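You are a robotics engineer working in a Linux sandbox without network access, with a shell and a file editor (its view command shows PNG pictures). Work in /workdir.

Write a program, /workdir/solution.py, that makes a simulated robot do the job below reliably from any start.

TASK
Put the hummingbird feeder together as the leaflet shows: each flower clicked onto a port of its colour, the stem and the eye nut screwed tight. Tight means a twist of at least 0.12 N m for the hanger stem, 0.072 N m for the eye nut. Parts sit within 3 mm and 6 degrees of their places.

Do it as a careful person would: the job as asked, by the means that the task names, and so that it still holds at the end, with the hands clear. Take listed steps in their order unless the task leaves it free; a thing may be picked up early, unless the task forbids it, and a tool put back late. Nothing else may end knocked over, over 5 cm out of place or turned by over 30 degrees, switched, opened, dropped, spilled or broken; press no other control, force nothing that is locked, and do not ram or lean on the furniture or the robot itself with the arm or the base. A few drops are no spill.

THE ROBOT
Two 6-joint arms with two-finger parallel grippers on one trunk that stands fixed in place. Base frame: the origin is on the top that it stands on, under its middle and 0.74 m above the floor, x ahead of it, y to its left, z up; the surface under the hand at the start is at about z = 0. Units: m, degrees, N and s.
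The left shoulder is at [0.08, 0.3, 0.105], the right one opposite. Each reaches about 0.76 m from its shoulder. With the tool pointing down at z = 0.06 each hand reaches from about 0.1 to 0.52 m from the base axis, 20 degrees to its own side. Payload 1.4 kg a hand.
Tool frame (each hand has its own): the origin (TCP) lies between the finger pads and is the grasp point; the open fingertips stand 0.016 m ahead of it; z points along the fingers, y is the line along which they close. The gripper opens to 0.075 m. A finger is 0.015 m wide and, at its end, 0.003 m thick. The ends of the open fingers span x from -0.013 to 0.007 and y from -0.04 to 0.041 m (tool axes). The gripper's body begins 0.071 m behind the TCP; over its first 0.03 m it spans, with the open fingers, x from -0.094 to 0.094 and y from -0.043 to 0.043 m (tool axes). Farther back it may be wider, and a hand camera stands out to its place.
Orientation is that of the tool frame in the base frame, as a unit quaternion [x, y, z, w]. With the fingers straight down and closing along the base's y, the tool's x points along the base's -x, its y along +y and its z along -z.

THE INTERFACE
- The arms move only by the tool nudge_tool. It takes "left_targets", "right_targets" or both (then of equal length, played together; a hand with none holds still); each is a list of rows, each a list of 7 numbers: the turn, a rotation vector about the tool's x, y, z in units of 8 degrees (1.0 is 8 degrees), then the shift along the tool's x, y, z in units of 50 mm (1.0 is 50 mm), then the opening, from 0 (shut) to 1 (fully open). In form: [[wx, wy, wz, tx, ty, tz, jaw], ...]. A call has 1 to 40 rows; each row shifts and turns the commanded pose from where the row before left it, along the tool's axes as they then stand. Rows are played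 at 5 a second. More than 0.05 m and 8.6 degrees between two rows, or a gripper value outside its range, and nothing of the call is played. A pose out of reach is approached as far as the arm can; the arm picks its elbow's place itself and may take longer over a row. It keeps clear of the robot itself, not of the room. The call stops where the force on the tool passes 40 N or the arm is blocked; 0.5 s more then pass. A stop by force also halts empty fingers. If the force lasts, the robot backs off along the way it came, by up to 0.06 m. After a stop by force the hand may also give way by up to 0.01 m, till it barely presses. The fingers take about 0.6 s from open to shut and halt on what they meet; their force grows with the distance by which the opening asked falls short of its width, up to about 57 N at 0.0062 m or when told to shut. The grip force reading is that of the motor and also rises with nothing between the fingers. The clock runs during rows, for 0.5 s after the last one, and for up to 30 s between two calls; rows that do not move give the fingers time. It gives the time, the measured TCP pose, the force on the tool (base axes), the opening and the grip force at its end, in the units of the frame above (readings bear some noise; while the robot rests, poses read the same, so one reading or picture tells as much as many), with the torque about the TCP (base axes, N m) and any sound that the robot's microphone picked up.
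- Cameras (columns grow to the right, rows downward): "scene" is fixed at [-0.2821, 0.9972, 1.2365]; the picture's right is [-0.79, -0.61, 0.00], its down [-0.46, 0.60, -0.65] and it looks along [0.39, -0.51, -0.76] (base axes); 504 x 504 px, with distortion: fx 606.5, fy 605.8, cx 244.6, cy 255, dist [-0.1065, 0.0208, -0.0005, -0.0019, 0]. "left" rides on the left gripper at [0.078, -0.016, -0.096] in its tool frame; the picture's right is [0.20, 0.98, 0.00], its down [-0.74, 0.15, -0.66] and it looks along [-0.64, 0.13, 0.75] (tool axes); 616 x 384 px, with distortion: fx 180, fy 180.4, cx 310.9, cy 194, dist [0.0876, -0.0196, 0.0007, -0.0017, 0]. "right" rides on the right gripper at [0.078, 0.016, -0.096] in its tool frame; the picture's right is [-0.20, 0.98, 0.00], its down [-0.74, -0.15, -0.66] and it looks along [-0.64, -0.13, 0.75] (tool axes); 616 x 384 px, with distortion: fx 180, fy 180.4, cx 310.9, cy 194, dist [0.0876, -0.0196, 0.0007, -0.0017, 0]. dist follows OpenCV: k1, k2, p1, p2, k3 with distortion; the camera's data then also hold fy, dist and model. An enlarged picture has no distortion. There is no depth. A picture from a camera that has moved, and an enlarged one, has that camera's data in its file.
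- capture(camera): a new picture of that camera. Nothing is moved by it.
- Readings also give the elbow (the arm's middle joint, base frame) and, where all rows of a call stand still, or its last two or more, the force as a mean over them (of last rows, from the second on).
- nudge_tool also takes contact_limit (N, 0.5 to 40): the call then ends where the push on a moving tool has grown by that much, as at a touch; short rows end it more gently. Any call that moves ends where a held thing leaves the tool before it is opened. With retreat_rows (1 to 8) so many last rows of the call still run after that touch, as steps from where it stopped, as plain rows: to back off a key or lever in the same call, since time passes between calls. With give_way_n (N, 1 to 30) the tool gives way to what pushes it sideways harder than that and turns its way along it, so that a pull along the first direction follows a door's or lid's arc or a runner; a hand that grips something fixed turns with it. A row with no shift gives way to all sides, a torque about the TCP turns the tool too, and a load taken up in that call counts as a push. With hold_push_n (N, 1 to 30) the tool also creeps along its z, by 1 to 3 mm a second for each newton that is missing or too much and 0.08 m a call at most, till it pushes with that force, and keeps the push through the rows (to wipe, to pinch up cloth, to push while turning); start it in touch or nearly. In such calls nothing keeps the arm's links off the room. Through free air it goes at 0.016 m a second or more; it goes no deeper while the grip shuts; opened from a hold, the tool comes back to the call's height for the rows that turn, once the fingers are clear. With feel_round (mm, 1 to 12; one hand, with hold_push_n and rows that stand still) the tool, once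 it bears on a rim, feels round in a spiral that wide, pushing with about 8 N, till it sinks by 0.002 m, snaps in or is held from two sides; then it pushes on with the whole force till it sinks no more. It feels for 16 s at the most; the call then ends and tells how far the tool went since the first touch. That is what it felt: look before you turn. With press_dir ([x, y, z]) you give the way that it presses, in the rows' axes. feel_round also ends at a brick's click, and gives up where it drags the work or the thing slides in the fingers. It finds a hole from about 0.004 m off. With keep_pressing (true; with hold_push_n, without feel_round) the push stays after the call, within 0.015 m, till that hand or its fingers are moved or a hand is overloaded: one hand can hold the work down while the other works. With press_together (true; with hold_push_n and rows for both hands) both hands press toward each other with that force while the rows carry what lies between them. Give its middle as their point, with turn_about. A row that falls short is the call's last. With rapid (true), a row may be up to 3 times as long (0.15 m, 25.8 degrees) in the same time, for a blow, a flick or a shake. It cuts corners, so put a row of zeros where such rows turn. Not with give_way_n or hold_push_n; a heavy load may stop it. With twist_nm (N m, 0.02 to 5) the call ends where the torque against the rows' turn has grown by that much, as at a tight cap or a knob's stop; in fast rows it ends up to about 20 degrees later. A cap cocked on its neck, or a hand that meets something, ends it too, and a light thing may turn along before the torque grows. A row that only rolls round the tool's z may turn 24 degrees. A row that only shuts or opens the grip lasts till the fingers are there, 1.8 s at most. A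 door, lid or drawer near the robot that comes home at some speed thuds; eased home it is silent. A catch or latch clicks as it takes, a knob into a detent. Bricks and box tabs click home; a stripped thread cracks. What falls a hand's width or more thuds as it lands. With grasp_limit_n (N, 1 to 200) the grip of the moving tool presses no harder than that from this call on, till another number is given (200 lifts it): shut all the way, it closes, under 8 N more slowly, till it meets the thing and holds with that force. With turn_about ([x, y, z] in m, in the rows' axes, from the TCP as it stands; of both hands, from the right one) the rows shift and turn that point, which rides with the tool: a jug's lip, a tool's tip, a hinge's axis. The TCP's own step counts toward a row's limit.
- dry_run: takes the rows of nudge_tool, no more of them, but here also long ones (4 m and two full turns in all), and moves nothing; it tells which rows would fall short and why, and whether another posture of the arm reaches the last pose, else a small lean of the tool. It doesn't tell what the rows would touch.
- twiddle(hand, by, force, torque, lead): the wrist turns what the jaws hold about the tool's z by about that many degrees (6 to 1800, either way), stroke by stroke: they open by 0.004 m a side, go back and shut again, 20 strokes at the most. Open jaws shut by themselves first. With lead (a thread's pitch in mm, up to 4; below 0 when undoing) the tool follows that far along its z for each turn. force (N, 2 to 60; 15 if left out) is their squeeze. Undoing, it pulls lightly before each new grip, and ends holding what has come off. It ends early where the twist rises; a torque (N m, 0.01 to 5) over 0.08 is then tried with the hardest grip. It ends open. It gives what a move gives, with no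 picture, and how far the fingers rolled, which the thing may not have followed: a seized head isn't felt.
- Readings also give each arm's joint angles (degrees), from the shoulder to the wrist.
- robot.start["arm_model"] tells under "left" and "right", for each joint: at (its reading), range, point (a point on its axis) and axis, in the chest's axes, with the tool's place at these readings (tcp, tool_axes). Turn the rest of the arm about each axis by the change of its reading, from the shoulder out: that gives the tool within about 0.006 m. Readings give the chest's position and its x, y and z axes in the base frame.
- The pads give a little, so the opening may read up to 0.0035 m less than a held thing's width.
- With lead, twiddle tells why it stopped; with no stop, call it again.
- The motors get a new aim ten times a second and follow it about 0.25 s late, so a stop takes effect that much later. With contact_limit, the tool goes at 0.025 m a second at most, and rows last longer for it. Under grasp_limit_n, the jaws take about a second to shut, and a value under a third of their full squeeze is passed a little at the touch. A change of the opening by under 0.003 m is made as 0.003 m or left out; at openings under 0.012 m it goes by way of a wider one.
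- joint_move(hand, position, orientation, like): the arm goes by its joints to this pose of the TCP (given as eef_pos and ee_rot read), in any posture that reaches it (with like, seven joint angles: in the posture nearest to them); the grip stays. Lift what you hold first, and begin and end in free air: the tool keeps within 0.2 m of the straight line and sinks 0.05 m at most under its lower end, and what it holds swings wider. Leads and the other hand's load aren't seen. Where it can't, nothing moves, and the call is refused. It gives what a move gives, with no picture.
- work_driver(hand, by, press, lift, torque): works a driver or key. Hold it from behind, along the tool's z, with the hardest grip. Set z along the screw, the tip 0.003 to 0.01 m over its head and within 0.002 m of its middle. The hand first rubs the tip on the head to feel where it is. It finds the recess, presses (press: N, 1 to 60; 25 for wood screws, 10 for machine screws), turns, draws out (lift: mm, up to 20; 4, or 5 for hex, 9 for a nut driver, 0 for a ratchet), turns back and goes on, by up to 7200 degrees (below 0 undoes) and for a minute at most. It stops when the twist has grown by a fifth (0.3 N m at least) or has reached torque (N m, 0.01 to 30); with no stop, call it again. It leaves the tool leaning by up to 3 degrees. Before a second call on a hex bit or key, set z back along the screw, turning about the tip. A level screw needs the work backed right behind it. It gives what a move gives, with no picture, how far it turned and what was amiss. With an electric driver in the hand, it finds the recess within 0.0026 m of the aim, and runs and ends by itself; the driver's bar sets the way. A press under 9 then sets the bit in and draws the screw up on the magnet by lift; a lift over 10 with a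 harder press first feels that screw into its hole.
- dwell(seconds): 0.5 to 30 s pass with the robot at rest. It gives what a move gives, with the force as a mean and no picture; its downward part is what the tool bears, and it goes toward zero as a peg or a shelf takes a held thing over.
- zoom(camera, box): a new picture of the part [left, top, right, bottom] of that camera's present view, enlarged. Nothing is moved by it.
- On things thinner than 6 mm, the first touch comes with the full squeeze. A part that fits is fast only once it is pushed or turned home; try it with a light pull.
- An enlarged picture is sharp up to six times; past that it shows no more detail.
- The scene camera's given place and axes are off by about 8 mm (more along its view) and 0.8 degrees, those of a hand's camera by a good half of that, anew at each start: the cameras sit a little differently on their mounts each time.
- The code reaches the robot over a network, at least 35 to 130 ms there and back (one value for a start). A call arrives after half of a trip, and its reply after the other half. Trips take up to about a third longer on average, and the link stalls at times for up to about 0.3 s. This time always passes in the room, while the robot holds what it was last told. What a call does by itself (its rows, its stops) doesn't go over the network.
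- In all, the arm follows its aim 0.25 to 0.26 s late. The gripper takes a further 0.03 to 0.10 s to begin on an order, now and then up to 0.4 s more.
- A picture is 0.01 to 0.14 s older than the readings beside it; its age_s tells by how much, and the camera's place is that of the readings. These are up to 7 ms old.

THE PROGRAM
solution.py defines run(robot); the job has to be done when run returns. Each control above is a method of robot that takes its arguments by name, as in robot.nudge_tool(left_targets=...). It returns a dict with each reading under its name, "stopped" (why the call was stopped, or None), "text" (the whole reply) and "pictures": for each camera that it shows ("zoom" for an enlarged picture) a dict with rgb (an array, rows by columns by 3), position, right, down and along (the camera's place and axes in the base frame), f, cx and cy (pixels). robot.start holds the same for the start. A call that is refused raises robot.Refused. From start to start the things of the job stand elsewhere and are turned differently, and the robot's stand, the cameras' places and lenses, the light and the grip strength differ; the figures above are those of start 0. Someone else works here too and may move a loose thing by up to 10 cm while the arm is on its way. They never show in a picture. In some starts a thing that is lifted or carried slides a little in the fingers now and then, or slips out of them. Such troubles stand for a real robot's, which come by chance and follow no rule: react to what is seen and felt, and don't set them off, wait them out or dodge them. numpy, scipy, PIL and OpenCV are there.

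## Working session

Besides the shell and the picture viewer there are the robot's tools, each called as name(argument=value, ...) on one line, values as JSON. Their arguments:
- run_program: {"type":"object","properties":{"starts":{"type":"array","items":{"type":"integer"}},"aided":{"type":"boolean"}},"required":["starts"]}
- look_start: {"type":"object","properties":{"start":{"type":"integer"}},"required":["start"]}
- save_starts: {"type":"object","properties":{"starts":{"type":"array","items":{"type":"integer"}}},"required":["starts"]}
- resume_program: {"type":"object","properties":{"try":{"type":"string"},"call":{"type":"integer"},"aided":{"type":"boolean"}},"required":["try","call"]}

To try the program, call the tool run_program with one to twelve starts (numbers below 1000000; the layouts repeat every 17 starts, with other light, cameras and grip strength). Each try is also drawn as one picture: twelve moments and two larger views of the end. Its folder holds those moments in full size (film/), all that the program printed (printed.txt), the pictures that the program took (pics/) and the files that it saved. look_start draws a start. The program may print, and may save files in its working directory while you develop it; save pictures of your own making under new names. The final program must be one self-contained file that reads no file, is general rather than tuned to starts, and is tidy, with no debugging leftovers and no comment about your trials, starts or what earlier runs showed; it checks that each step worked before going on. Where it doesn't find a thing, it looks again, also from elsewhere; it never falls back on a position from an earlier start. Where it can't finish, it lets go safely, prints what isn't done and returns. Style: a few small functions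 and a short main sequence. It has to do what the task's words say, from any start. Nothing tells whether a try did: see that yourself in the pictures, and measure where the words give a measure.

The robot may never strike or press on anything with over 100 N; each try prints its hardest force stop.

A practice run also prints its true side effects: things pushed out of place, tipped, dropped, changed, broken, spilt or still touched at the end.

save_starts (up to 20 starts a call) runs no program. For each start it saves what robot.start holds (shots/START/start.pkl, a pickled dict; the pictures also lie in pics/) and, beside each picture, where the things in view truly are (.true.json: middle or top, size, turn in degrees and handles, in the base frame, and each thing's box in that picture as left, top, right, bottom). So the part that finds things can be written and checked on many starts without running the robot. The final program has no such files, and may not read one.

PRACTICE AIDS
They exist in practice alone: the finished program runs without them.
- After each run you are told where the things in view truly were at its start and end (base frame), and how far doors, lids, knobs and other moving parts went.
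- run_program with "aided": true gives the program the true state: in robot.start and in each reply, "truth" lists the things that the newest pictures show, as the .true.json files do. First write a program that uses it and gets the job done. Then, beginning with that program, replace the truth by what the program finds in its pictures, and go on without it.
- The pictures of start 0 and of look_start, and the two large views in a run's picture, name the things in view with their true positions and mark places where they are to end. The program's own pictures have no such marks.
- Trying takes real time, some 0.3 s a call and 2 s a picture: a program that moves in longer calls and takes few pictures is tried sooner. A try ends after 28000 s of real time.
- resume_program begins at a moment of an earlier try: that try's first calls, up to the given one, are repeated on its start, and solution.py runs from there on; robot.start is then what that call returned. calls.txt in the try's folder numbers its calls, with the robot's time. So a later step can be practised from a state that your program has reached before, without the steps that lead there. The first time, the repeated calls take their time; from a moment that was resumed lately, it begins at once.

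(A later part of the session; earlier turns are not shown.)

```bash
cd /workdir/dev; wc -l p[1-9]*.py; cat p1_kin.py p2_shapes.py
```

```text
  155 p1_kin.py
   91 p2_shapes.py
  224 p3_vision.py
   76 p3b_cal.py
  291 p4_motion.py
  138 p5_scene.py
  292 p6_pick.py
  268 p7_mount.py
   50 p8_main.py
 1585 total
import contextlib
import copy
import heapq
import itertools
import re
from dataclasses import dataclass, replace
from typing import NamedTuple

import cv2
import numpy as np
from scipy.linalg import block_diag
from scipy.ndimage import gaussian_filter1d, map_coordinates
from scipy.optimize import least_squares, nnls
from scipy.spatial.transform import Rotation

# ------------------------------------------------------------------ geometry

MM = 1e-3
DEG = np.pi / 180
UP = np.array([0.0, 0.0, 1.0])


def rot(axis, angle):
    """Rotation about axis 0, 1 or 2 (x, y, z); a stack of them for an array of angles."""
    c, s = np.cos(angle), np.sin(angle)
    i, j = (axis + 1) % 3, (axis + 2) % 3
    R = np.zeros(np.shape(angle) + (3, 3))
    R[..., axis, axis] = 1
    R[..., i, i], R[..., i, j], R[..., j, i], R[..., j, j] = c, -s, s, c
    return R


def turn(vector):
    return Rotation.from_rotvec(vector).as_matrix()


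def turn_vector(R):
    return Rotation.from_matrix(R).as_rotvec()


def unit(v):
    return np.asarray(v, float) / np.linalg.norm(v, axis=-1, keepdims=True)


def pose(p=(0, 0, 0), R=np.eye(3)):
    T = np.zeros(np.shape(R)[:-2] + (4, 4))
    T[..., :3, :3], T[..., :3, 3], T[..., 3, 3] = R, p, 1
    return T


inv = np.linalg.inv


def apply(T, points):
    return np.asarray(points) @ np.swapaxes(T[..., :3, :3], -1, -2) + (T[:3, 3] if T.ndim == 2 else T[:, None, :3, 3])


def nudged(T, x):
    """T shifted by x[:3] and turned about its own origin by x[3:], both in the outer frame."""
    return pose(T[:3, 3] + x[:3], turn(x[3:]) @ T[:3, :3])


def pose_error(T, reference):
    """The shift and turn that nudge the reference to T."""
    return np.concatenate([T[..., :3, 3] - reference[..., :3, 3],
                           turn_vector(T[..., :3, :3] @ np.swapaxes(reference[..., :3, :3], -1, -2))], -1)


def lifted(T, height):
    return pose(UP * height) @ T


def swung(T, centre, angle, axis=UP):
    """T turned about the line through centre."""
    return pose(centre, turn(axis * angle)) @ pose(-np.asarray(centre)) @ T


def heading(v):
    return np.arctan2(v[1], v[0])


def wrapped(angle, period=2 * np.pi):
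    return (angle + period / 2) % period - period / 2


def first(entry):
    return entry[0]


def slant(a, b=UP):
    return np.arccos(np.clip(np.dot(a, b), -1, 1))


# ---------------------------------------------------------------- kinematics
# Joints are in radians from the posture with the upper arm upright and the tool pointing down.

SIDE = {"left": 1.0, "right": -1.0}
TOOL_DOWN = np.diag([-1.0, 1.0, -1.0])
WRIST_TO_TCP = np.array([0.044, 0.0, 0.1663])
JOINT_LOW = np.array([-140, -84, -85, -175, -84, -114]) * DEG
JOINT_HIGH = np.array([140, 114, 82, -3.5, 84, 114]) * DEG


def arm_base(hand):
    return np.array([0.06, 0.3 * SIDE[hand], 0.0])


def skeleton(hand, q):
    """Shoulder, elbow, forearm end, the wrist's motor and the tool pose, for one posture or a stack."""
    q = np.asarray(q).T
    swing = rot(2, q[0])
    hand_axes = swing @ rot(1, q[1] + q[2] + q[3])
    shoulder = arm_base(hand) + swing @ [0.02, 0, 0.105]
    elbow = shoulder + swing @ rot(1, q[1]) @ [0, 0, 0.264]
    knuckle = elbow + swing @ rot(1, q[1] + q[2]) @ [0.245, 0, 0.06]
    wrist = knuckle + hand_axes @ [0, 0, -0.074]
    R = hand_axes @ rot(0, q[4]) @ rot(2, q[5]) @ TOOL_DOWN
    return shoulder, elbow, knuckle, wrist + hand_axes @ [0.065, 0, 0], pose(wrist + R @ WRIST_TO_TCP, R)


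def forward(hand, q):
    return skeleton(hand, q)[-1]


def inverse(hand, T, stretch=0.97):
    """Joints for a tool pose; NaN where it lies beyond the arm's length."""
    wrist = T[:3, 3] - T[:3, :3] @ WRIST_TO_TCP - arm_base(hand)
    swing = heading(wrist)
    M = rot(2, -swing) @ T[:3, :3] @ TOOL_DOWN
    pitch, side, roll = np.arctan2(M[0, 2], M[2, 2]), -np.arcsin(np.clip(M[1, 2], -1, 1)), np.arctan2(M[1, 0], M[1, 1])
    x = np.hypot(wrist[0], wrist[1]) - 0.02 + 0.074 * np.sin(pitch)
    z = wrist[2] - 0.105 + 0.074 * np.cos(pitch)
    upper, fore = 0.264, np.hypot(0.245, 0.06)
    c = (x * x + z * z - upper ** 2 - fore ** 2) / (2 * upper * fore)
    if abs(c) > stretch:
        return np.full(6, np.nan)
    bend = np.arccos(c)
    shoulder = np.arctan2(x, z) - np.arctan2(fore * np.sin(bend), upper + fore * c)
    elbow = bend - np.arctan2(0.245, 0.06)
    return np.array([swing, shoulder, elbow, pitch - shoulder - elbow, side, roll])


def joint_margin(q):
    """Degrees left to the nearest joint limit over all postures q; negative when out of reach."""
    q = np.asarray(q)
    return -90.0 if np.isnan(q).any() else min((q - JOINT_LOW).min(), (JOINT_HIGH - q).min()) / DEG


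def tool_axes(yaw, lean):
    """Tool that points down and, by lean, toward the heading yaw; the camera is then behind and below."""
    return rot(2, yaw) @ rot(1, -lean) @ TOOL_DOWN


def bearing(hand, point):
    return heading(np.asarray(point)[:2] - arm_base(hand)[:2])


# --------------------------------------------------------------------- parts
# Sizes are written in mm. A part's frame lies on the table under it, with z up.


def around(radius, n):
    return radius * rot(2, np.arange(n) * 2 * np.pi / n)[:, :2, 0]


def circle(radius, z, at=(0, 0), n=48):
    return np.c_[around(radius, n) + at, np.full(n, z)] * MM


def lathe(*profile, at=(0, 0), n=48):
    """A convex piece, turned from (radius, z) pairs."""
    return np.vstack([circle(radius, z, at, n) for radius, z in profile])


def hoop(section, n):
    """The convex pieces of a ring with the given (radius, z) section."""
    cuts = np.stack([circle(radius, z, n=n) for radius, z in section], 1)
    return [np.vstack(pair) for pair in zip(cuts, np.roll(cuts, 1, 0))]


def moved(T, pieces):
    return [apply(T, piece) for piece in pieces]


def pieces_of(shape):
    return [piece for _, pieces in shape for piece in pieces]


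@dataclass(eq=False)
class Kind:
    name: str
    shape: list  # (colour, convex pieces), the lowest first, whose outline shows against what lies behind
    body: list  # (radius, bottom, top) of the cylinders that enclose it
    patch: tuple  # colour, height, inner and outer radius of its patch from above, and its least contrast
    period: float = 0  # degrees after which it looks the same again; 0 for a round thing


def flower_shape(colour, profile):
    return [(colour, [lathe(*profile, at=at, n=24) for at in around(7.3, 5)]), ("black", [circle(1.85, 11)])]


def lying_nut(name, at, dip, roll):
    """The nut on its side as a kind of its own, and the pose of the upright nut in it."""
    T = pose(np.array(at) * MM, rot(1, (90 + dip) * DEG) @ rot(2, (90 + roll) * DEG))
    return Kind(name, [("yellow", moved(T, pieces_of(NUT.shape)))], [(22, 0, 26)], ("yellow", 13, 0, 18, 25), 360), T


def hand_shape(width):
    """The fingers and their carriage in the tool's frame."""
    cuts = [[(x, y, z) for x in xs for y in (-0.5, thick)] for z, xs, thick in ((16.5, (-5, 7.5), 3.5), (-24, (-18, 8), 12), (-62, (-85, 9), 28))]
    cuts = np.array(cuts) * MM + (0, width / 2, 0)
    carriage = np.array(list(itertools.product((-95, 10), (-45, 45), (-62, -90)))) * MM
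    return [np.vstack(cuts[k:k + 2]) * (1, side, 1) for k in (0, 1) for side in (1, -1)] + [carriage]


PETAL = [(4, 0), (6.7, 2.5), (7.6, 5.5), (7.6, 8.5), (7.3, 11)]
PORTS = [(colour, at) for colour, at in zip(["yellow", "white"] * 3, around(53, 6))]
SPOKE = np.vstack([circle(2, r, at=(0, 4), n=8)[:, [2, 0, 1]] for r in (79, 101)])
EYE = moved(pose(UP * 28 * MM, rot(0, 90 * DEG)), hoop(around(2, 12) + (11, 0), 12))
KNURL = [("yellow", [lathe((11.9, 0), (13, 1.1), (13, 12.3))])]  # it mirrors what is round it, so its upper edge counts as well
CONE = lathe((13, 12.3), (4, 18.3))

BASIN = Kind("basin", [("white", [lathe((83, 27), (83, 30.3), n=96), lathe((74.4, 30), (74.4, 42.5), n=96)]),
                       ("yellow", [lathe((2.8, 43), (2.8, 84))])],
             [(83, 0, 43), (3, 0, 84)], ("white", 35, 0, 78, 4))
RING = Kind("perch ring", [("red", hoop(around(2.9, 12) + (101, 3), 36) + hoop([(76, 0), (76, 10.8), (79.5, 0), (79.5, 10.8)], 36)
                            + [SPOKE @ rot(2, k * 60 * DEG) for k in range(6)])],
            [(104, 0, 11)], ("red", 5, 72, 106, 20), 60)
COVER = Kind("cover", [("red", [lathe((77, 0), (79, 2.5), (76, 6), n=96), lathe((13, 6), (13, 22))])]
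             + [(colour, [circle(10.2, 6, at), lathe((3.5, 6), (3.5, 14), at=at)]) for colour, at in PORTS],
             [(79, 0, 14), (13, 0, 22)], ("red", 5, 0, 77, 50), 120)
YELLOW = Kind("yellow flower", flower_shape("yellow", PETAL), [(14, 0, 11)], ("yellow", 7, 0, 12, 50), 72)
WHITE = Kind("white flower", flower_shape("white", PETAL[2:]), [(14, 0, 11)], ("white", 9, 0, 11, 8), 72)  # its foot lies in shade
SEAL = Kind("sealing ring", [("black", [lathe((11.55, 0), (12, 0.45), (12, 7.55), (11.55, 8))])], [(12, 0, 8)], ("black", 4, 0, 10, 50))
STEM = Kind("hanger stem", KNURL + [("yellow", [CONE, lathe((3.9, 18), (3.9, 66)), lathe((4, 64), (11, 67.6), (11, 70)),
                                                lathe((2.8, 70), (2.8, 121))])],
            [(13, 0, 18), (4, 0, 121), (11, 64, 70)], ("yellow", 7, 0, 11, 35))
GUARD = Kind("rain guard", [("green", [lathe((60, 0), (60, 1), (12, 19), n=96), lathe((12, 19), (12, 28))])],
             [(60, 0, 8), (40, 0, 16), (12, 0, 28)], ("green", 3, 0, 58, 30))
MOAT = Kind("ant moat", [("red", [lathe((26, 0), (28, 1.5), (28, 26))])], [(28, 0, 27)], ("red", 13, 0, 25, 35))
NUT = Kind("eye nut", KNURL + [("yellow", [CONE] + EYE)], [(13, 0, 41)], ("yellow", 14, 0, 12, 30), 180)
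LYING_NUTS = dict([lying_nut("lying nut", (-14, 0, 13), 0, roll) for roll in range(0, 180, 30)] + [lying_nut("tipped nut", (-13.6, 0, 16.6), 22, 0)])
NUTS = [NUT, *LYING_NUTS]
FLOWERS = [YELLOW, WHITE]
LARGE = [COVER, BASIN, RING, GUARD, MOAT]
KIT = LARGE + [STEM] + [YELLOW] * 3 + [NUTS[1], SEAL] + [WHITE] * 3
```

```bash
cd /workdir/dev; cat p3_vision.py p3b_cal.py
```

```text
# -------------------------------------------------------------------- vision

# How far a part may be from where it is expected: shift and turn along its x, y and z.
ROUGHLY = (0.02, 0.02, 0.015, 0.06, 0.06, 0.5)
ON_TABLE = (0.02, 0.02, 0.003, 0.015, 0.015, 0.5)
IN_PLANE = (0.002, 0.002, 1e-5, 1e-4, 1e-4, 1e-4)
SHADES = {"red": lambda r, g, b: r - g, "green": lambda r, g, b: g - r, "yellow": lambda r, g, b: np.minimum(r, g) - b,
          "white": lambda r, g, b: np.minimum(r, g), "black": lambda r, g, b: -np.maximum(np.maximum(r, g), b)}


class Picture:
    """An undistorted picture with the pose of its camera, and the arm and posture it was taken from."""

    def __init__(self, data, camera, hand=None, q=None):
        self.rgb, self.camera, self.hand, self.q = data["rgb"], camera, hand, q
        self.f, self.centre = data["f"], np.array([data["cx"], data["cy"]])
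        self.size = np.array(self.rgb.shape[1::-1])
        self.dark = self.shade("black") > -65
        self.screen = np.zeros(self.dark.shape, np.uint8)  # where the hand, or what it holds, hides the view

    def shade(self, colour):
        """How much of a colour each pixel has."""
        return SHADES[colour](*np.float32(cv2.split(self.rgb)))

    def hide(self, pieces, T):
        self.screen = self.screen | silhouette(self, pieces, T)[2]

    def pixels(self, points):
        P = apply(inv(self.camera), points)
        return P[..., :2] / np.maximum(P[..., 2:], 0.01) * self.f + self.centre

    def ray(self, pixel):
        return unit(self.camera[:3, :3] @ np.r_[(pixel - self.centre) / self.f, 1])

    def inside(self, pixels, border=3):
        return ((pixels > border) & (pixels < self.size - 1 - border)).all(-1)


def sample(image, pixels, order=1):
    return map_coordinates(image, [pixels[..., 1], pixels[..., 0]], order=order, mode="nearest")


def silhouette(picture, pieces, T):
    """The pieces' corners in space, the two ends of each side of their outlines, and the mask that they cover."""
    points = apply(T, np.vstack(pieces))
    pixels = picture.pixels(points).astype(np.float32)
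    mask, sides, first = np.zeros(picture.dark.shape, np.uint8), [], 0
    for piece in pieces:
        hull = first + cv2.convexHull(pixels[first:first + len(piece)], returnPoints=False)[:, 0]
        cv2.fillConvexPoly(mask, np.int32(pixels[hull] * 16), 1, shift=4)
        sides.append([hull, np.r_[hull[1:], hull[0]]])
        first += len(piece)
    return points, np.hstack(sides), mask


def outline(picture, pieces, T, screen):
    """Points along the part of the pieces' outline that is in view, its outward normals, the points' spacing in pixels,
    and the screen with the pieces added."""
    points, (a, b), mask = silhouette(picture, pieces, T)
    side = picture.pixels(points[b]) - picture.pixels(points[a])
    length = np.linalg.norm(side, axis=1) + 1e-9
    run = np.cumsum(length)
    spacing = np.clip(run[-1] / 150, 1.5, 6)
    along = np.arange(0.5, run[-1], spacing)
    k = np.searchsorted(run, along)
    points = points[b[k]] + (points[a[k]] - points[b[k]]) * ((run[k] - along) / length[k])[:, None]
    normals = side[k, ::-1] * (1, -1) / length[k, None]
    beside = picture.pixels(points) + 2 * normals
    keep = picture.inside(beside) & (sample(mask | screen, beside, 0) == 0)
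    return points[keep], normals[keep], spacing, mask | screen


def edge_offsets(picture, colour, pixels, normals, reach):
    """How far along each normal the colour ends, and whether it clearly does; NaN where a finger is in the way."""
    steps = np.arange(-reach - 2, reach + 2.1, 0.5)
    profile = sample(picture.shade(colour), pixels[:, None] + normals[:, None] * steps[:, None])
    fall = -2 * gaussian_filter1d(profile, 2, axis=1, order=1)
    k = 2 + np.argmax((fall * np.exp(-0.5 * (steps / reach) ** 2))[:, 2:-2], axis=1)
    before, peak, after = (fall[np.arange(len(k)), k + d] for d in (-1, 0, 1))
    offsets = steps[k] + 0.25 * np.clip((before - after) / np.minimum(before - 2 * peak + after, -1e-6), -2, 2)
    if colour != "black":
        hidden = sample(picture.dark, pixels + normals * (offsets[:, None] + 3), 0) | sample(picture.dark, pixels - normals, 0)
        offsets[hidden] = np.nan
    return offsets, peak > 4


def fit(picture, shape, guess, spread, doubt=0.008):
    """Pull a shape onto its edges in the picture, from a guess that is off by up to doubt.
    Gives the pose, its covariance and the share of the outline that lies on an edge."""
    T, axes = guess, block_diag(guess[:3, :3], guess[:3, :3], 1)
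    prior = axes * np.r_[spread, 0.3] ** -2 @ axes.T
    zoom = picture.f / np.linalg.norm(apply(T, np.vstack(shape[-1][1]).mean(0)) - picture.camera[:3, 3])  # pixels per m
    for reach in np.geomspace(np.clip(doubt * zoom, 3, 40), 2.5, 6):
        samples, screen = [], picture.screen
        for colour, pieces in reversed(shape):
            points, normals, spacing, screen = outline(picture, pieces, T, screen)
            if not colour:
                continue
            offset, strong = edge_offsets(picture, colour, picture.pixels(points), normals, reach)
            P = apply(inv(picture.camera), points)
            push = np.c_[normals, -(normals * P[:, :2]).sum(1) / P[:, 2]] * picture.f / P[:, 2:] @ picture.camera[:3, :3].T
            samples.append((np.c_[push, np.cross(points - T[:3, 3], push), np.ones(len(P))], offset, strong, np.full(len(P), spacing)))
        slopes, offsets, clear, lengths = map(np.concatenate, zip(*samples))
        shown = ~np.isnan(offsets)
        J, y = slopes[shown & clear], offsets[shown & clear]
        drift, step = np.r_[pose_error(T, guess), 0], np.zeros(7)
        for scale in np.geomspace(reach, reach / 4, 4):
            weight = 1 / (1 + ((y - J @ step) / scale) ** 2) / (scale ** 2 * max(0.5, len(y) / 150))
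            information = J.T * weight @ J + prior
            step = np.linalg.solve(information, J.T * weight @ y - prior @ drift)
        T = nudged(T, step[:6])
    on_edge = lengths[shown & clear] @ (abs(y - J @ step) < min(0.6 + 0.5 * MM * zoom, 2.1))
    return T, inv(information)[:6, :6], on_edge / max(lengths @ shown, 22)


def best_turn(picture, kind, guess):
    """The turn about z and the small shift that put most of a part's colours where the picture has them."""
    shifts = np.mgrid[-2:3, -2:3, :1].reshape(3, -1).T * (3.5 if kind.period == 360 else 2) * MM
    turns = rot(2, np.arange(-kind.period / 2, kind.period / 2, min(kind.period / 12, 10)) * DEG)
    poses = guess @ pose(shifts, turns[:, None].repeat(len(shifts), 1)).reshape(-1, 4, 4)
    score = 0
    for colour, pieces in (entry for entry in kind.shape if entry[0]):
        marks = np.vstack([0.3 * p.mean(0) + 0.7 * p[::1 + sum(map(len, pieces)) // 60] for p in pieces])
        score = score + sample(picture.shade(colour), picture.pixels(apply(poses, marks)), 0).mean(1)
    return poses[np.argmax(score)]


def match(picture, kind, guess, spread, doubt=0.008):
    """Fit a part whose turn about z is not known."""
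    if 0 < kind.period < 360:
        guess = fit(picture, kind.shape[:1], guess, spread, doubt)[0]
    if kind.period:
        guess, doubt = best_turn(picture, kind, guess), 0.004
    return fit(picture, kind.shape, guess, spread, doubt)


def centre_on_dot(picture, guess, doubt):
    """Shift a flower in its own plane to where its black middle shows; its outline is easily lost in shadows."""
    poses = guess @ np.array([pose((x, y, 0)) for x, y in itertools.product(np.arange(-doubt, doubt, 0.0006), repeat=2)])
    middle, ring = (sample(picture.shade("black"), picture.pixels(apply(poses, circle(radius, 11, n=8)))) for radius in (0.8, 3.5))
    contrast = middle.min(1) - ring.max(1)
    T, covariance, score = fit(picture, YELLOW.shape[1:], poses[contrast.argmax()], IN_PLANE, 0.001)
    return T, covariance, score * (contrast.max() > 20)


def patch_votes(picture, kind, grid, cell):
    """For each cell of a grid on the table, how clearly a patch like the part stands out there from plain surroundings."""
    colour, height, inner, outer, least = kind.patch
    points = grid + UP * height * MM
    pixels = picture.pixels(points).astype(np.float32)
    valid = picture.inside(pixels) & (unit(picture.camera[:3, 3] - points)[..., 2] > 0.4)
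    robot = cv2.remap(np.uint8(picture.dark), pixels, None, cv2.INTER_NEAREST)
    if colour == "black":
        robot = cv2.morphologyEx(robot, cv2.MORPH_OPEN, np.ones((11, 11)))
    shade, valid = cv2.remap(picture.shade(colour), pixels, None, cv2.INTER_LINEAR), np.float32(valid & (robot == 0))
    n = int((outer + 20) * MM / cell)
    radius = np.hypot(*np.mgrid[-n:n + 1, -n:n + 1]) * cell / MM

    def means(zone, *images):
        share, *sums = (cv2.filter2D(valid * image, -1, np.float32(zone / zone.sum())) for image in (1, *images))
        return [np.where(share > 0.5, total / np.maximum(share, 0.1), np.nan) for total in sums]

    around_it, square = means((radius > outer + 7) & (radius < outer + 20), shade, shade ** 2)
    contrast = means((radius >= inner) & (radius <= outer), shade)[0] - around_it
    return np.nan_to_num(contrast / (abs(contrast) + least + 2 * np.sqrt(abs(square - around_it ** 2))) - 0.15)


def patches(pictures, kind, centre, reach, most):
    """The places within reach of centre where the pictures best agree on a patch like the part."""
    outer = kind.patch[3] * MM
    cell = max(0.003, outer / 14)
    margin = int((outer + 0.02) / cell)
    x, y = (np.arange(-n, n + 1) * cell for n in np.int32(np.full(2, reach) / cell) + margin)
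    grid = np.dstack(np.meshgrid(centre[0] + x, centre[1] + y, 0))
    inner = np.s_[margin:-margin, margin:-margin]
    votes, grid, found = sum(patch_votes(picture, kind, grid, cell) for picture in pictures)[inner], grid[inner], []
    while len(found) < most and votes.max() > 0:
        found.append(grid[np.unravel_index(votes.argmax(), votes.shape)])
        votes[np.linalg.norm(grid - found[-1], axis=-1) < outer + 0.015] = 0
    return found


def stands_alone(picture, kind, T):
    """Whether what was fitted has the part's hue and lies on a plain surface."""
    mask = silhouette(picture, kind.shape[0][1], T)[2]
    width = max(2, int(0.004 * picture.f / np.linalg.norm(T[:3, 3] - picture.camera[:3, 3])))
    near, far = (cv2.dilate(mask, np.ones((3, 3)), iterations=k * width) for k in (1, 3))
    band = picture.rgb[(far > near) & ~picture.dark]
    if len(band) < 10 or not mask.any():
        return False
    plain = np.ptp(band, axis=1) < 0.25 * band.max(1)
    if plain.mean() < 0.5:
        return False
    r, g, b = np.median(picture.rgb[(mask > 0) & (~picture.dark | (kind is SEAL))], axis=0) / np.median(band[plain], axis=0)
    return {"yellow": 0.86 < g / r < 1.05 if kind is YELLOW else 0.65 < g / r < 0.89, "red": g < 0.6 * r, "green": g > 1.3 * r,
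            "white": min(r, g, b) > 0.85, "black": max(r, g, b) < 0.5}[kind.patch[0]]


def detect(picture, kind, centre, reach, most, spread=ON_TABLE):
    """Pose, covariance and score of each likely part of a kind within reach of centre."""
    fits = [match(picture, kind, pose(place), spread) for place in patches([picture], kind, centre, reach, most)]
    return [(T, covariance, score) for T, covariance, score in fits
            if score > 0.55 and abs(T[2, 3]) < 3 * spread[2] and stands_alone(picture, kind, T)]


LEAFLET_SLOPE = np.arctan2(0.143, 0.265)
LEAFLET_PRINT = {"red": [(150, 58), (150, 128), (50, 120), (-52, 35), (-52, 120), (-150, 120), (-52, 232), (-150, 218), (48, 27)],
                 "green": [(150, 24), (-50, 65), (-148, 155), (-138, 52), (-165, 52)]}


def find_leaflet(pictures):
    """The pose of the middle of the leaflet's front edge, from the red and green of its drawings."""
    tries = np.mgrid[0.34:0.7:0.015, -0.5:0.7:0.012, -0.35:0.36:0.07].reshape(3, -1).T
    for finer in (0.3, 0.1, 0):
        poses, score = pose(tries * (1, 1, 0), rot(2, tries[:, 2])), 0
        for colour, marks in LEAFLET_PRINT.items():
            points = apply(poses, np.insert(marks, 0, 0, axis=1) * MM @ rot(1, LEAFLET_SLOPE).T)
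            for picture in pictures:
                pixels = picture.pixels(points)
                score = score + (np.clip(sample(picture.shade(colour), pixels, 0), 0, 50) * picture.inside(pixels)).sum(1)
        tries = tries[np.argmax(score)] + np.mgrid[-5:6, -5:6, -5:6].reshape(3, -1).T * finer * np.array([0.015, 0.012, 0.07])
    return poses[np.argmax(score)]


# --------------------------------------------------------------- calibration
# Per arm: six joint offsets, then the shift and turn of its base, then those of its camera.

USUAL_ERRORS = np.r_[np.zeros(10), -0.9 * DEG, np.zeros(7)]
ERROR_SPREAD = np.r_[np.array([0.5, 0.5, 0.8, 2.5, 1.2, 2]) * DEG, np.array([10, 3, 3]) * MM, np.array([0.2, 0.25, 0.05]) * DEG,
                     np.full(3, 5 * MM), np.full(3, 0.35 * DEG)]
FINGERTIPS = np.array([[6.1, -39, 13.7], [6.1, 39, 13.7]]) * MM


def true_stand(hand, errors):
    return nudged(pose(arm_base(hand)), errors[6:12]) @ pose(-arm_base(hand))


def true_tool(hand, errors, q):
    return true_stand(hand, errors) @ forward(hand, q + errors[:6])


def camera_mount(hand, errors):
    right, along = unit([0.2025 * SIDE[hand], 0.9793, 0]), unit([-0.6423, 0.1324 * SIDE[hand], 0.755])
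    axes = Rotation.from_matrix(np.c_[right, np.cross(along, right), along]).as_matrix()
    return nudged(pose([0.078, -0.0162 * SIDE[hand], -0.0965], axes), errors[12:])


class Sighting(NamedTuple):
    hand: str
    q: np.ndarray
    seen: np.ndarray  # the part's pose in the camera's frame
    weight: np.ndarray  # turns its errors of place and tilt into standard deviations


def sighting(picture, T, covariance):
    floor = np.diag(np.r_[[1 * MM] * 3, [0.3 * DEG] * 2] ** 2)
    return Sighting(picture.hand, picture.q, inv(picture.camera) @ T, inv(np.linalg.cholesky(covariance[:5, :5] + floor)))


def calibrate(groups, tips):
    """The arms' errors that make all sightings of each part (a group) agree on one upright pose on the table."""
    index = np.repeat(np.arange(len(groups)), [len(group) for group in groups])
    hands, q, seen, weight = map(np.array, zip(*itertools.chain(*groups)))

    def unpack(x):
        return dict(zip(SIDE, USUAL_ERRORS + ERROR_SPREAD * x.reshape(2, -1)))

    def poses(errors):
        T = np.zeros_like(seen)
        for hand, e in errors.items():
            T[hands == hand] = true_tool(hand, e, q[hands == hand]) @ camera_mount(hand, e) @ seen[hands == hand]
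        return T

    def misfit(x):
        errors = unpack(x[:36])
        T = poses(errors)
        off = np.c_[T[:, :2, 3] - x[36:].reshape(-1, 2)[index] / 100, T[:, 2, 3], -T[:, 1, 2], T[:, 0, 2]]
        off = (weight @ off[..., None])[..., 0]
        size = (off ** 2).sum(1, keepdims=True) / 10 + 1e-9
        tip_off = [(unit(apply(inv(camera_mount(hand, errors[hand])), FINGERTIPS)) - rays).ravel() / 0.001 for hand, rays in tips.items()]
        return np.hstack([(off * np.sqrt(np.log1p(size) / size)).ravel(), *tip_off, x[:36]])

    T = poses(unpack(np.zeros(36)))
    x = np.r_[np.zeros(36), np.ravel([np.median(T[index == k, :2, 3], axis=0) * 100 for k in range(len(groups))])]
    x = least_squares(misfit, x, max_nfev=40, ftol=1e-4).x
    return unpack(x[:36]), x[36:].reshape(-1, 2) / 100


def fingertip_rays(pictures):
    """The directions of the open fingers' two tips, from pictures of them before different backgrounds."""
    picture, rays = pictures[0], []
    light = np.max([-p.shade("black") for p in pictures], axis=0)
    dark = light < np.dot(np.percentile(light, (3, 50)), (0.6, 0.4))
    _, labels, stats, _ = cv2.connectedComponentsWithStats(cv2.morphologyEx(np.uint8(dark), cv2.MORPH_OPEN, np.ones((3, 3))))
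    for finger in sorted(1 + np.argsort(stats[1:, cv2.CC_STAT_AREA])[-2:], key=lambda k: stats[k, cv2.CC_STAT_LEFT]):
        end = np.argwhere(labels == finger)[:int(picture.f ** 2 / 4000), ::-1]
        rays.append(np.r_[(end.mean(0) - picture.centre) / picture.f, 1])
    return unit(rays)
```

```bash
cd /workdir/dev; cat p4_motion.py p5_scene.py
```

```text
# -------------------------------------------------------------------- motion

FULL_OPENING = 0.075
STIFFNESS = np.array([80, 85, 80, 10, 10, 10])  # N m per radian
RUN_UP = np.array([1.2, 1.5, 2, -3, -1.5, 1]) * DEG  # the joints' last stretch toward a pin
ONWARD = np.sign(RUN_UP)


def friction(q):
    """How far each joint trails its aim; the shoulder's share grows with its load."""
    return np.array([0.34, max(0.55, 0.85 + np.sin(q[1])), 0.86, 0.74, 0.62, 0.62]) * DEG


def yielding(hand, q, force):
    """How far the joints give when the tool pushes with a force."""
    T = forward(hand, q)
    return pose_error(forward(hand, q + np.eye(6) * 1e-5), T)[:, :3] @ force / 1e-5 / STIFFNESS


class Failed(Exception):
    """A step did not work out."""


class Arm:
    """One arm: its readings, corrected by its calibration, and its moves by postures."""

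    def __init__(self, robot, hand):
        self.robot, self.hand, self.errors = robot, hand, USUAL_ERRORS
        self.read(robot.start)
        self.aim, self.way, self.push, self.opening = self.q, np.zeros(6), 0.0, FULL_OPENING
        self.held, self.held_width = None, 0.0  # the part in the fingers
        self.grip = self.first_grip = None  # its pose in the tool's frame, now and when it was taken

    def read(self, reply):
        self.reply, self.width = reply, reply[self.hand + "_width"]
        axes = Rotation.from_quat(reply[self.hand + "_ee_rot"]).as_matrix()
        self.q = inverse(self.hand, pose(reply[self.hand + "_eef_pos"], axes), stretch=1)

    def borne(self):
        """Whether something bears the tool from below."""
        return self.reply[self.hand + "_contact_force"][2] > 4.5

    def tool(self, q=None):
        return true_tool(self.hand, self.errors, self.q if q is None else q)

    def camera(self, q=None):
        return self.tool(q) @ camera_mount(self.hand, self.errors)

    def joints(self, T):
        return inverse(self.hand, inv(true_stand(self.hand, self.errors)) @ T) - self.errors[:6]

    def reach(self, T):
        q = self.joints(T)
        if joint_margin(q) < -2.5:
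            raise Failed("out of the %s arm's reach" % self.hand)
        return q

    def row(self, aim):
        """The row from the present aim to another."""
        step = inv(forward(self.hand, self.aim)) @ forward(self.hand, aim)
        return np.r_[turn_vector(step[:3, :3]) / (8 * DEG), step[:3, 3] / 0.05, self.opening / FULL_OPENING].tolist()

    def rows(self, postures, pushes):
        """Rows that lead each joint by as much as it trails, and by as much as it gives under a downward push."""
        rest, rows = self.q, []
        for q, push in zip(postures, np.broadcast_to(pushes, len(postures))):
            moving, give = (abs(q - rest) > 0.1 * DEG) | ((q - rest) * self.way > 0.01 * DEG), yielding(self.hand, q, -UP)
            self.way, rest = np.where(moving, np.sign(q - rest), self.way), np.where(moving, q, rest)
            aim = np.where(moving, q + friction(q) * self.way, self.aim - give * self.push) + give * push
            rows.append(self.row(aim))
            self.aim, self.push = aim, push
        return rows

    def allowed(self, postures):
        """How many of the postures, from the first on, the robot would reach without meeting itself."""
        text = self.robot.dry_run(**{self.hand + "_targets": copy.copy(self).rows(postures, 0)})["text"]
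        short = re.search(r"fall short: row (\d+)", text)
        return int(short[1]) - 1 if short else len(postures)

    def photo(self, points=None, margin=0.0):
        """A picture of the whole view, or one enlarged to show the points with a margin round them."""
        centre = half = np.array([308.0, 192.0])
        if points is not None:
            P = np.vstack([apply(inv(self.camera()), points) + offset for offset in np.r_[np.eye(3), -np.eye(3)] * margin])
            pixels = 190 * P[:, :2] / np.maximum(P[:, 2:], 0.01)
            shown = (abs(pixels) < 1.1 * centre).all(1)
            pixels = centre + pixels[shown | ~shown.any()]
            half = half * np.clip((np.ptp(pixels, axis=0) / 2 / half).max(), 1 / 5, 1)
            centre = np.clip((pixels.min(0) + pixels.max(0)) / 2, half, 2 * centre - half)
        data = self.robot.zoom(camera=self.hand, box=np.r_[centre - half, centre + half].round().tolist())["pictures"]["zoom"]
        picture = Picture(data, self.camera(), self.hand, self.q)
        picture.hide(hand_shape(self.width), self.tool())
        return picture


def play(moves, touching=False, push=0.0, **options):
    """Run postures, given as lists of one length by arm, and note where the arms got to."""
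    robot = next(iter(moves)).robot
    reply = robot.nudge_tool(**{arm.hand + "_targets": arm.rows(postures, push) for arm, postures in moves.items()}, **options)
    cut_short = bool(reply["stopped"]) or "out of reach" in reply["text"]
    for arm in moves:
        before = arm.q
        arm.read(reply)
        if cut_short or not touching:
            slid = cut_short | ((arm.q - before) * arm.way > 0.15 * DEG)
            lag = friction(arm.q)
            arm.aim, arm.push = arm.q + np.where(slid, lag * arm.way, np.clip(arm.aim - arm.q, -lag, lag)), 0.0
        if arm.held and arm.opening == 0 and arm.width < 0.4 * arm.held_width:
            part, arm.held = arm.held, None
            part.pose, part.lost = pose(arm.tool()[:3, 3] * (1, 1, 0)), True
            raise Failed("the %s slipped out of the fingers" % part.kind.name)
    return reply


def paced(hand, corners, speed):
    """Postures at one row's distance along straight lines between joint postures, slowing toward the end."""
    path = np.vstack([np.linspace(a, b, 12) for a, b in zip(corners, corners[1:])])
    T = forward(hand, path)
    steps = pose_error(T[1:], T[:-1])
    rows = np.maximum(np.linalg.norm(steps[:, :3], axis=1) / 0.05, np.linalg.norm(steps[:, 3:], axis=1) / (11 * DEG)) / speed
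    run = np.r_[0, np.cumsum(rows + 1e-9)]
    left = np.r_[0, 0.15, 0.5, np.arange(1.1, run[-1], 1)]
    return np.array([np.interp(run[-1] - left[left < run[-1]][::-1], run, joint) for joint in path.T]).T


def sweep(routes, speed=1.0, touching=False):
    """Move arms together through their routes' postures."""
    paths = {arm: paced(arm.hand, [arm.q, *route], speed) for arm, route in routes.items()}
    n = max(map(len, paths.values())) + 1
    for first in range(0, n, 40):
        rows = np.arange(first, min(first + 40, n))
        reply = play({arm: path[np.minimum(rows, len(path) - 1)] for arm, path in paths.items()}, touching, rapid=True)
        if reply["stopped"]:
            break
    return reply


def between(A, B, n):
    """n poses on the straight way from A to B."""
    return [nudged(A, pose_error(B, A) * k / n) for k in range(1, n + 1)]


def slide(arm, T, speed=0.3, touching=False):
    """Move the tool along a straight line."""
    return sweep({arm: [arm.reach(P) for P in between(arm.tool(), T, 4)]}, speed, touching)


def creep(arm, T, point, touching=False):
    """Bring a point of the tool's frame to its place for the pose T with no joint turning back, since that is never exact."""
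    weights, now = np.array([1, 1, 1, 0.02, 0.02, 0.005]), arm.tool() @ pose(point)
    slopes = pose_error(arm.tool(arm.q + np.diag(ONWARD) * 1e-4) @ pose(point), now) / 1e-4
    steps = nnls((slopes * weights).T, pose_error(T @ pose(point), now) * weights)[0]
    return sweep({arm: [arm.q + steps * ONWARD]}, 0.15, touching)


def press(arm, push):
    """Change the downward push of a resting tool, in N."""
    pushes = np.r_[np.linspace(arm.push, push, 2 + int(abs(push - arm.push) / 4)), push]
    return play({arm: [arm.q] * len(pushes)}, True, pushes, rapid=True)


def set_jaws(arm, opening, **options):
    arm.opening = min(opening, FULL_OPENING)
    return play({arm: [arm.q]}, True, **options)


# ----------------------------------------------------------------- clearance

# The robot's fixed parts, with the room that it keeps round them, as rods: two ends and a radius.
STANDS = [((0, 0, 0), (0, 0, 0.034), 0.055), ((0.01, 0, 0.1), (-0.19, 0, 0.56), 0.03)] + [
    (arm_base(hand) + a, arm_base(hand) + b, radius) for hand in SIDE
    for a, b, radius in [((0, 0, 0), (0, 0, 0.068), 0.07), ((0, -0.07, 0.018), (0, 0.07, 0.018), 0.04)]]


def hand_spheres(hand, opening):
    """Spheres (x, y, z, radius) in the tool's frame that enclose the hand; the two fingertips come first."""
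    y = opening / 2 / MM
    finger = [(0, y + 2, 11, 5), (-3, y + 4, -4, 10), (-8, y + 8, -25, 15), (-10, y + 12, -52, 19), (-40, y + 12, -54, 19),
              (-75, y + 10, -66, 16), (-44, 30, -82, 33)]
    body = [(-44, 0, -120, 35), (-44, 0, -170, 55), (40, -8 * SIDE[hand], -110, 13), (85, -17 * SIDE[hand], -104, 22)]
    return np.array([(a, side * b, c, r) for a, b, c, r in finger for side in (1, -1)] + body) * MM


def arm_spheres(arm, q, opening, carried=()):
    """Centres and radii of spheres round the hand, what it carries and the forearm, for a stack of postures."""
    _, elbow, knuckle, motor, _ = skeleton(arm.hand, q)
    spheres = np.vstack([hand_spheres(arm.hand, opening), *carried])
    links = [elbow + (knuckle - elbow) * share for share in np.linspace(0, 1, 5)] + [motor]
    return np.hstack([apply(arm.tool(q), spheres[:, :3]), np.stack(links, 1)]), np.r_[spheres[:, 3], [0.045] * len(links)]


def part_spheres(kind, grip):
    rims = [circle(radius, z, n=6 + int(radius / 5)) for radius, *ends in kind.body for z in ends]
    return [np.insert(apply(grip, rim), 3, 0, axis=1) for rim in rims]


def gap_to_rod(points, a, b, radius):
    rod = np.subtract(b, a)
    share = np.clip(((points - a) * rod).sum(-1) / (rod ** 2).sum(-1), 0, 1)
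    return np.linalg.norm(points - a - share[..., None] * rod, axis=-1) - radius


def clearance(scene, arm, q, opening, carried=(), ignore=(), other_posture=None):
    """For each posture, the least gap to the things, the robot itself and, but for the fingers' ends, the table."""
    q = np.atleast_2d(q)
    points, radii = arm_spheres(arm, q, opening, carried)
    shoulder, elbow = (joint[:, None] for joint in skeleton(arm.hand, q)[:2])
    gaps = [(gap_to_rod(points, *rod) + radii) / 2 + 0.01 for rod in STANDS]  # these are rough, and count half
    gaps.append(points[..., 2] + 0.02 * (radii < 0.012))
    gaps.append(np.where(np.arange(len(radii)) < len(radii) - 6, gap_to_rod(points, shoulder, elbow, 0.038), 1))
    other = scene.other(arm)
    other_posture = other.q if other_posture is None else other_posture
    centres, sizes = arm_spheres(other, other_posture[None], other.opening)
    gaps.append((np.linalg.norm(points[:, :, None] - centres[0, 6:], axis=-1) - sizes[6:]).min(-1) - 0.02)
    gaps.append(gap_to_rod(points, *skeleton(other.hand, other_posture)[:2], 0.05))
    x, y, z = np.moveaxis(apply(inv(scene.leaflet), points), -1, 0)
    gaps.append(np.max([z * np.sin(LEAFLET_SLOPE) - x * np.cos(LEAFLET_SLOPE), abs(y) - 0.215, z - 0.27, x - 0.2], axis=0))
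    for part in set(scene.parts) - {arm.held, *ignore}:
        x, y, z = np.moveaxis(apply(inv(part.pose), points), -1, 0)
        for radius, bottom, top in np.array(part.kind.body) * MM:
            gaps.append(np.hypot(np.maximum(np.hypot(x, y) - radius, 0), np.maximum(np.maximum(bottom - z, z - top), 0)))
    return (np.min(gaps, axis=0) - radii).min(1)


def routes(scene, arm, goal, room):
    """Routes to a posture: first the shortest that keep the given room, then those that come near to that."""
    carried = part_spheres(arm.held.kind, arm.grip) if arm.held else ()
    ends, tight = clearance(scene, arm, [arm.q, goal], arm.opening, carried), []
    for size in np.linspace(0, 1, 150):
        rise = size * (np.array([0, -25, -12, 10, 0, 0]) + scene.random.normal(size=(2, 6)) * (12, 15, 15, 20, 8, 30)) * DEG
        share = np.sort(scene.random.random(2) * 2 - 0.5).clip(0, 1)[:, None]
        route = [*np.clip(arm.q + (goal - arm.q) * share + rise, JOINT_LOW + 3 * DEG, JOINT_HIGH - 3 * DEG), goal]
        path = paced(arm.hand, [arm.q, *route], 0.4)
        tips = arm.tool(path)[:, :3, 3]
        wanted = np.min([ends[k] - 0.002 + 0.25 * np.linalg.norm(tips - arm.tool(q)[:3, 3], axis=1) for k, q in enumerate((arm.q, goal))], axis=0)
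        shortfall = (np.minimum(wanted, room) - clearance(scene, arm, path, arm.opening, carried)).max(initial=0)
        if shortfall <= 0:
            yield route
        elif shortfall < room - 0.01:
            tight.append((shortfall, route))
    yield from (route for _, route in sorted(tight, key=first))


def sketch(arm, route, most=40):
    """A route as few enough postures for a dry run."""
    path = paced(arm.hand, [arm.q, *route], 1)
    return path[::-1 - len(path) // most][::-1]


def free_route(scene, arm, goal, room):
    """The first route that the robot allows; failing that, the first of all."""
    options = []
    for route in itertools.islice(routes(scene, arm, goal, room), 0, 30, 3):
        options.append(route)
        path = sketch(arm, route)
        if arm.allowed(path) >= len(path) - 1:
            return route
    if not options:
        raise Failed("no free way for the %s arm" % arm.hand)
    return options[0]


def travel(scene, arm, goal, speed=1.0):
    """Go to a posture round whatever is in the way, more widely and slowly if the robot holds the arm up."""
    for room, pace in ((0.025, 1), (0.04, 0.6), (0.055, 0.4)):
        sweep({arm: free_route(scene, arm, goal, room)}, speed * pace)
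        if abs(arm.q - goal).max() < 5 * DEG:
            return
    raise Failed("the %s arm is held up" % arm.hand)


def parked(arm):
    return np.array([45 * SIDE[arm.hand], -10, 8, -10, 0, 0]) * DEG


def park(scene, arm):
    if abs(arm.q - parked(arm)).max() > 5 * DEG:
        travel(scene, arm, parked(arm))


def awkwardness(scene, arm, T, opening, rise=0.04, carried=(), ignore=()):
    """How badly a tool pose, and the way down to it, suit an arm; infinite where they cannot be had."""
    q = np.array([arm.joints(lifted(T, height)) for height in (0, rise)])
    margin, lean = joint_margin(q), slant(-T[:3, 2]) / DEG
    if margin < 0 or lean > 88:
        return np.inf
    gap = clearance(scene, arm, q, opening, carried, ignore, parked(scene.other(arm))).min()
    return np.inf if gap < -0.002 else (max(0, 0.02 - gap) * 250 + max(0, 9 - margin) / 4 + lean / 15
                                        + (q[0, 5] / (70 * DEG)) ** 2 + max(0, -15 - q[0, 2] / DEG) / 8)


# --------------------------------------------------------------------- scene


class Part:
    def __init__(self, kind, T, lost=False):
        self.kind, self.pose, self.lost = kind, T, lost
        self.source = T  # where it was last picked up

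    @property
    def place(self):
        return self.pose[:3, 3]

    @property
    def radius(self):
        return max(self.kind.body)[0] * MM

    def corners(self):
        return apply(self.pose, np.vstack(pieces_of(self.kind.shape)))


def apart(a, b):
    return np.linalg.norm(np.asarray(a)[:2] - np.asarray(b)[:2])


def look_out(azimuth, roll=0):
    """A posture high over the table with the tool pointing down."""
    return np.array([azimuth, 0, 0, -6, 0, roll]) * DEG


class Scene:
    """The two arms and what they have seen."""

    def __init__(self, robot):
        self.parts, self.leaflet, self.feeder = [], None, None
        self.free_ports = list(range(len(PORTS)))
        self.random, self.setbacks = np.random.default_rng(0), 0  # plans vary more with each failure of a step
        self.left, self.right = self.arms = Arm(robot, "left"), Arm(robot, "right")

    def other(self, arm):
        return self.right if arm is self.left else self.left

    def of(self, kind):
        return [part for part in self.parts if part.kind.name == kind.name]

    def calibrate(self, groups, tips, pictures):
        errors, places = calibrate(groups, tips)
        for arm in self.arms:
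            arm.errors = errors[arm.hand]
            for picture in pictures:
                if picture.hand == arm.hand:
                    picture.camera = arm.camera(picture.q)
        return places

    def room(self, places, among):
        """How far places on the table lie from the robot's feet, the leaflet and the given parts."""
        x, y, _ = np.transpose(apply(inv(self.leaflet), places))
        places = np.asarray(places)[..., :2]
        gaps = [np.maximum(-0.005 - x, abs(y) - 0.215), np.linalg.norm(places, axis=-1) - 0.06,
                (abs(abs(places) - (0.06, 0.3)) - (0.04, 0.105)).max(-1)]
        return np.min(gaps + [np.linalg.norm(places - part.place[:2], axis=-1) - part.radius for part in among], axis=0)

    def has_room_for(self, kind, place, among):
        """Whether a part could lie there."""
        return self.room(place, []) > 0 and all(apart(place, part.place) > 0.85 * (part.radius + max(kind.body)[0] * MM) for part in among)


def gather(scene, pictures, kinds, known=(), spread=ON_TABLE):
    """The parts of the given kinds that the pictures show best, each with its sightings."""
    found = {}
    for kind, wanted in itertools.groupby(kinds):
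        count, candidates = len(list(wanted)), []
        places = [place for place in patches(pictures, kind, (0.3, 0), (0.45, 0.88), 30) if scene.has_room_for(kind, place, [*known, *found])]
        for place in places[:count + 3]:
            views = sorted((p for p in pictures if p.inside(p.pixels(place))), key=lambda p: apart(p.camera[:3, 3], place))
            seen = [(score, T, sighting(picture, T, covariance)) for picture in views[:9]
                    for T, covariance, score in detect(picture, kind, place, 4 * spread[2], 1, spread)]
            if sum(entry[0] - 0.6 for entry in seen) > 0.25:
                candidates.append(sorted(seen, key=lambda entry: -entry[0]))
        for seen in sorted(candidates, key=lambda seen: -sum(entry[0] - 0.6 for entry in seen))[:count]:
            T = seen[0][1]
            found[Part(kind, pose(T[:3, 3] * (1, 1, 0), rot(2, heading(T[:, 0]))))] = [entry[2] for entry in seen]
    return found


def look_round(scene, azimuths, pictures, tips):
    rolls = [-90, 0, 90]
    for pair in azimuths:
        for roll in rolls:
            sweep({arm: [look_out(azimuth, roll)] for arm, azimuth in zip(scene.arms, pair)}, 1.2)
            for arm in scene.arms:
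                pictures.append(arm.photo())
                if roll == 0:
                    tips[arm.hand].append(arm.photo(apply(arm.tool(), FINGERTIPS), 0.018))
        rolls.reverse()


def survey(scene):
    """Look over the table with both hands, calibrate the arms on what they see, and note where everything lies."""
    sweep({arm: [arm.q + np.array([0, -9, -3, 2, 0, 0]) * DEG, look_out(arm.q[0] / DEG), look_out(0)] for arm in scene.arms})
    pictures, tips = [], {"left": [], "right": []}
    for azimuths in ([(-55, -55), (0, 0), (55, 55)], [(100, 28), (28, -28), (-28, -100)]):
        look_round(scene, azimuths, pictures, tips)
        rays = {hand: fingertip_rays(tips[hand][-3:]) for hand in tips}
        scene.leaflet = find_leaflet(pictures)
        scene.calibrate(gather(scene, pictures, LARGE, spread=ROUGHLY).values(), rays, pictures)
        scene.leaflet = find_leaflet(pictures)
        found = gather(scene, pictures, KIT)
        for part, place in zip(found, scene.calibrate(found.values(), rays, pictures)):
            part.pose[:2, 3] = place
        scene.parts = list(found)
        if len(found) == len(KIT):
            break
    for kind in KIT:
        if len(scene.of(kind)) < KIT.count(kind):
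            scene.parts.append(Part(kind, pose(), lost=True))
    scene.feeder = scene.of(BASIN)[0]


def search(scene, part):
    """Find a part again by looking down from one side after another, first round where it was."""
    others = [other for other in scene.parts if other is not part and not other.lost]
    kinds = [NUT, *NUTS[1::2]] if part.kind in NUTS else [part.kind]
    views = [(arm, look_out(azimuth, roll)) for arm in scene.arms for azimuth in range(-100, 101, 25) for roll in (-90, 0, 90)]
    views = [(arm, q) for arm, q in views if clearance(scene, arm, q, FULL_OPENING, other_posture=parked(scene.other(arm))) > 0.015]
    views.sort(key=lambda view: apart(apply(view[0].tool(view[1]), (0.02, 0, 0.2)), part.place))
    pictures = []
    for arm, q in views[:6] + views[6::3]:
        park(scene, scene.other(arm))
        arm.opening = FULL_OPENING
        travel(scene, arm, q)
        pictures.append(arm.photo())
        for found in (found for kind in kinds for found in gather(scene, pictures, [kind], others)):
            if len(pictures) > 4 or apart(found.place, part.place) < 0.2:
                part.kind, part.pose, part.lost = found.kind, found.pose, False
                return
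    raise Failed("the %s cannot be found" % part.kind.name)
```

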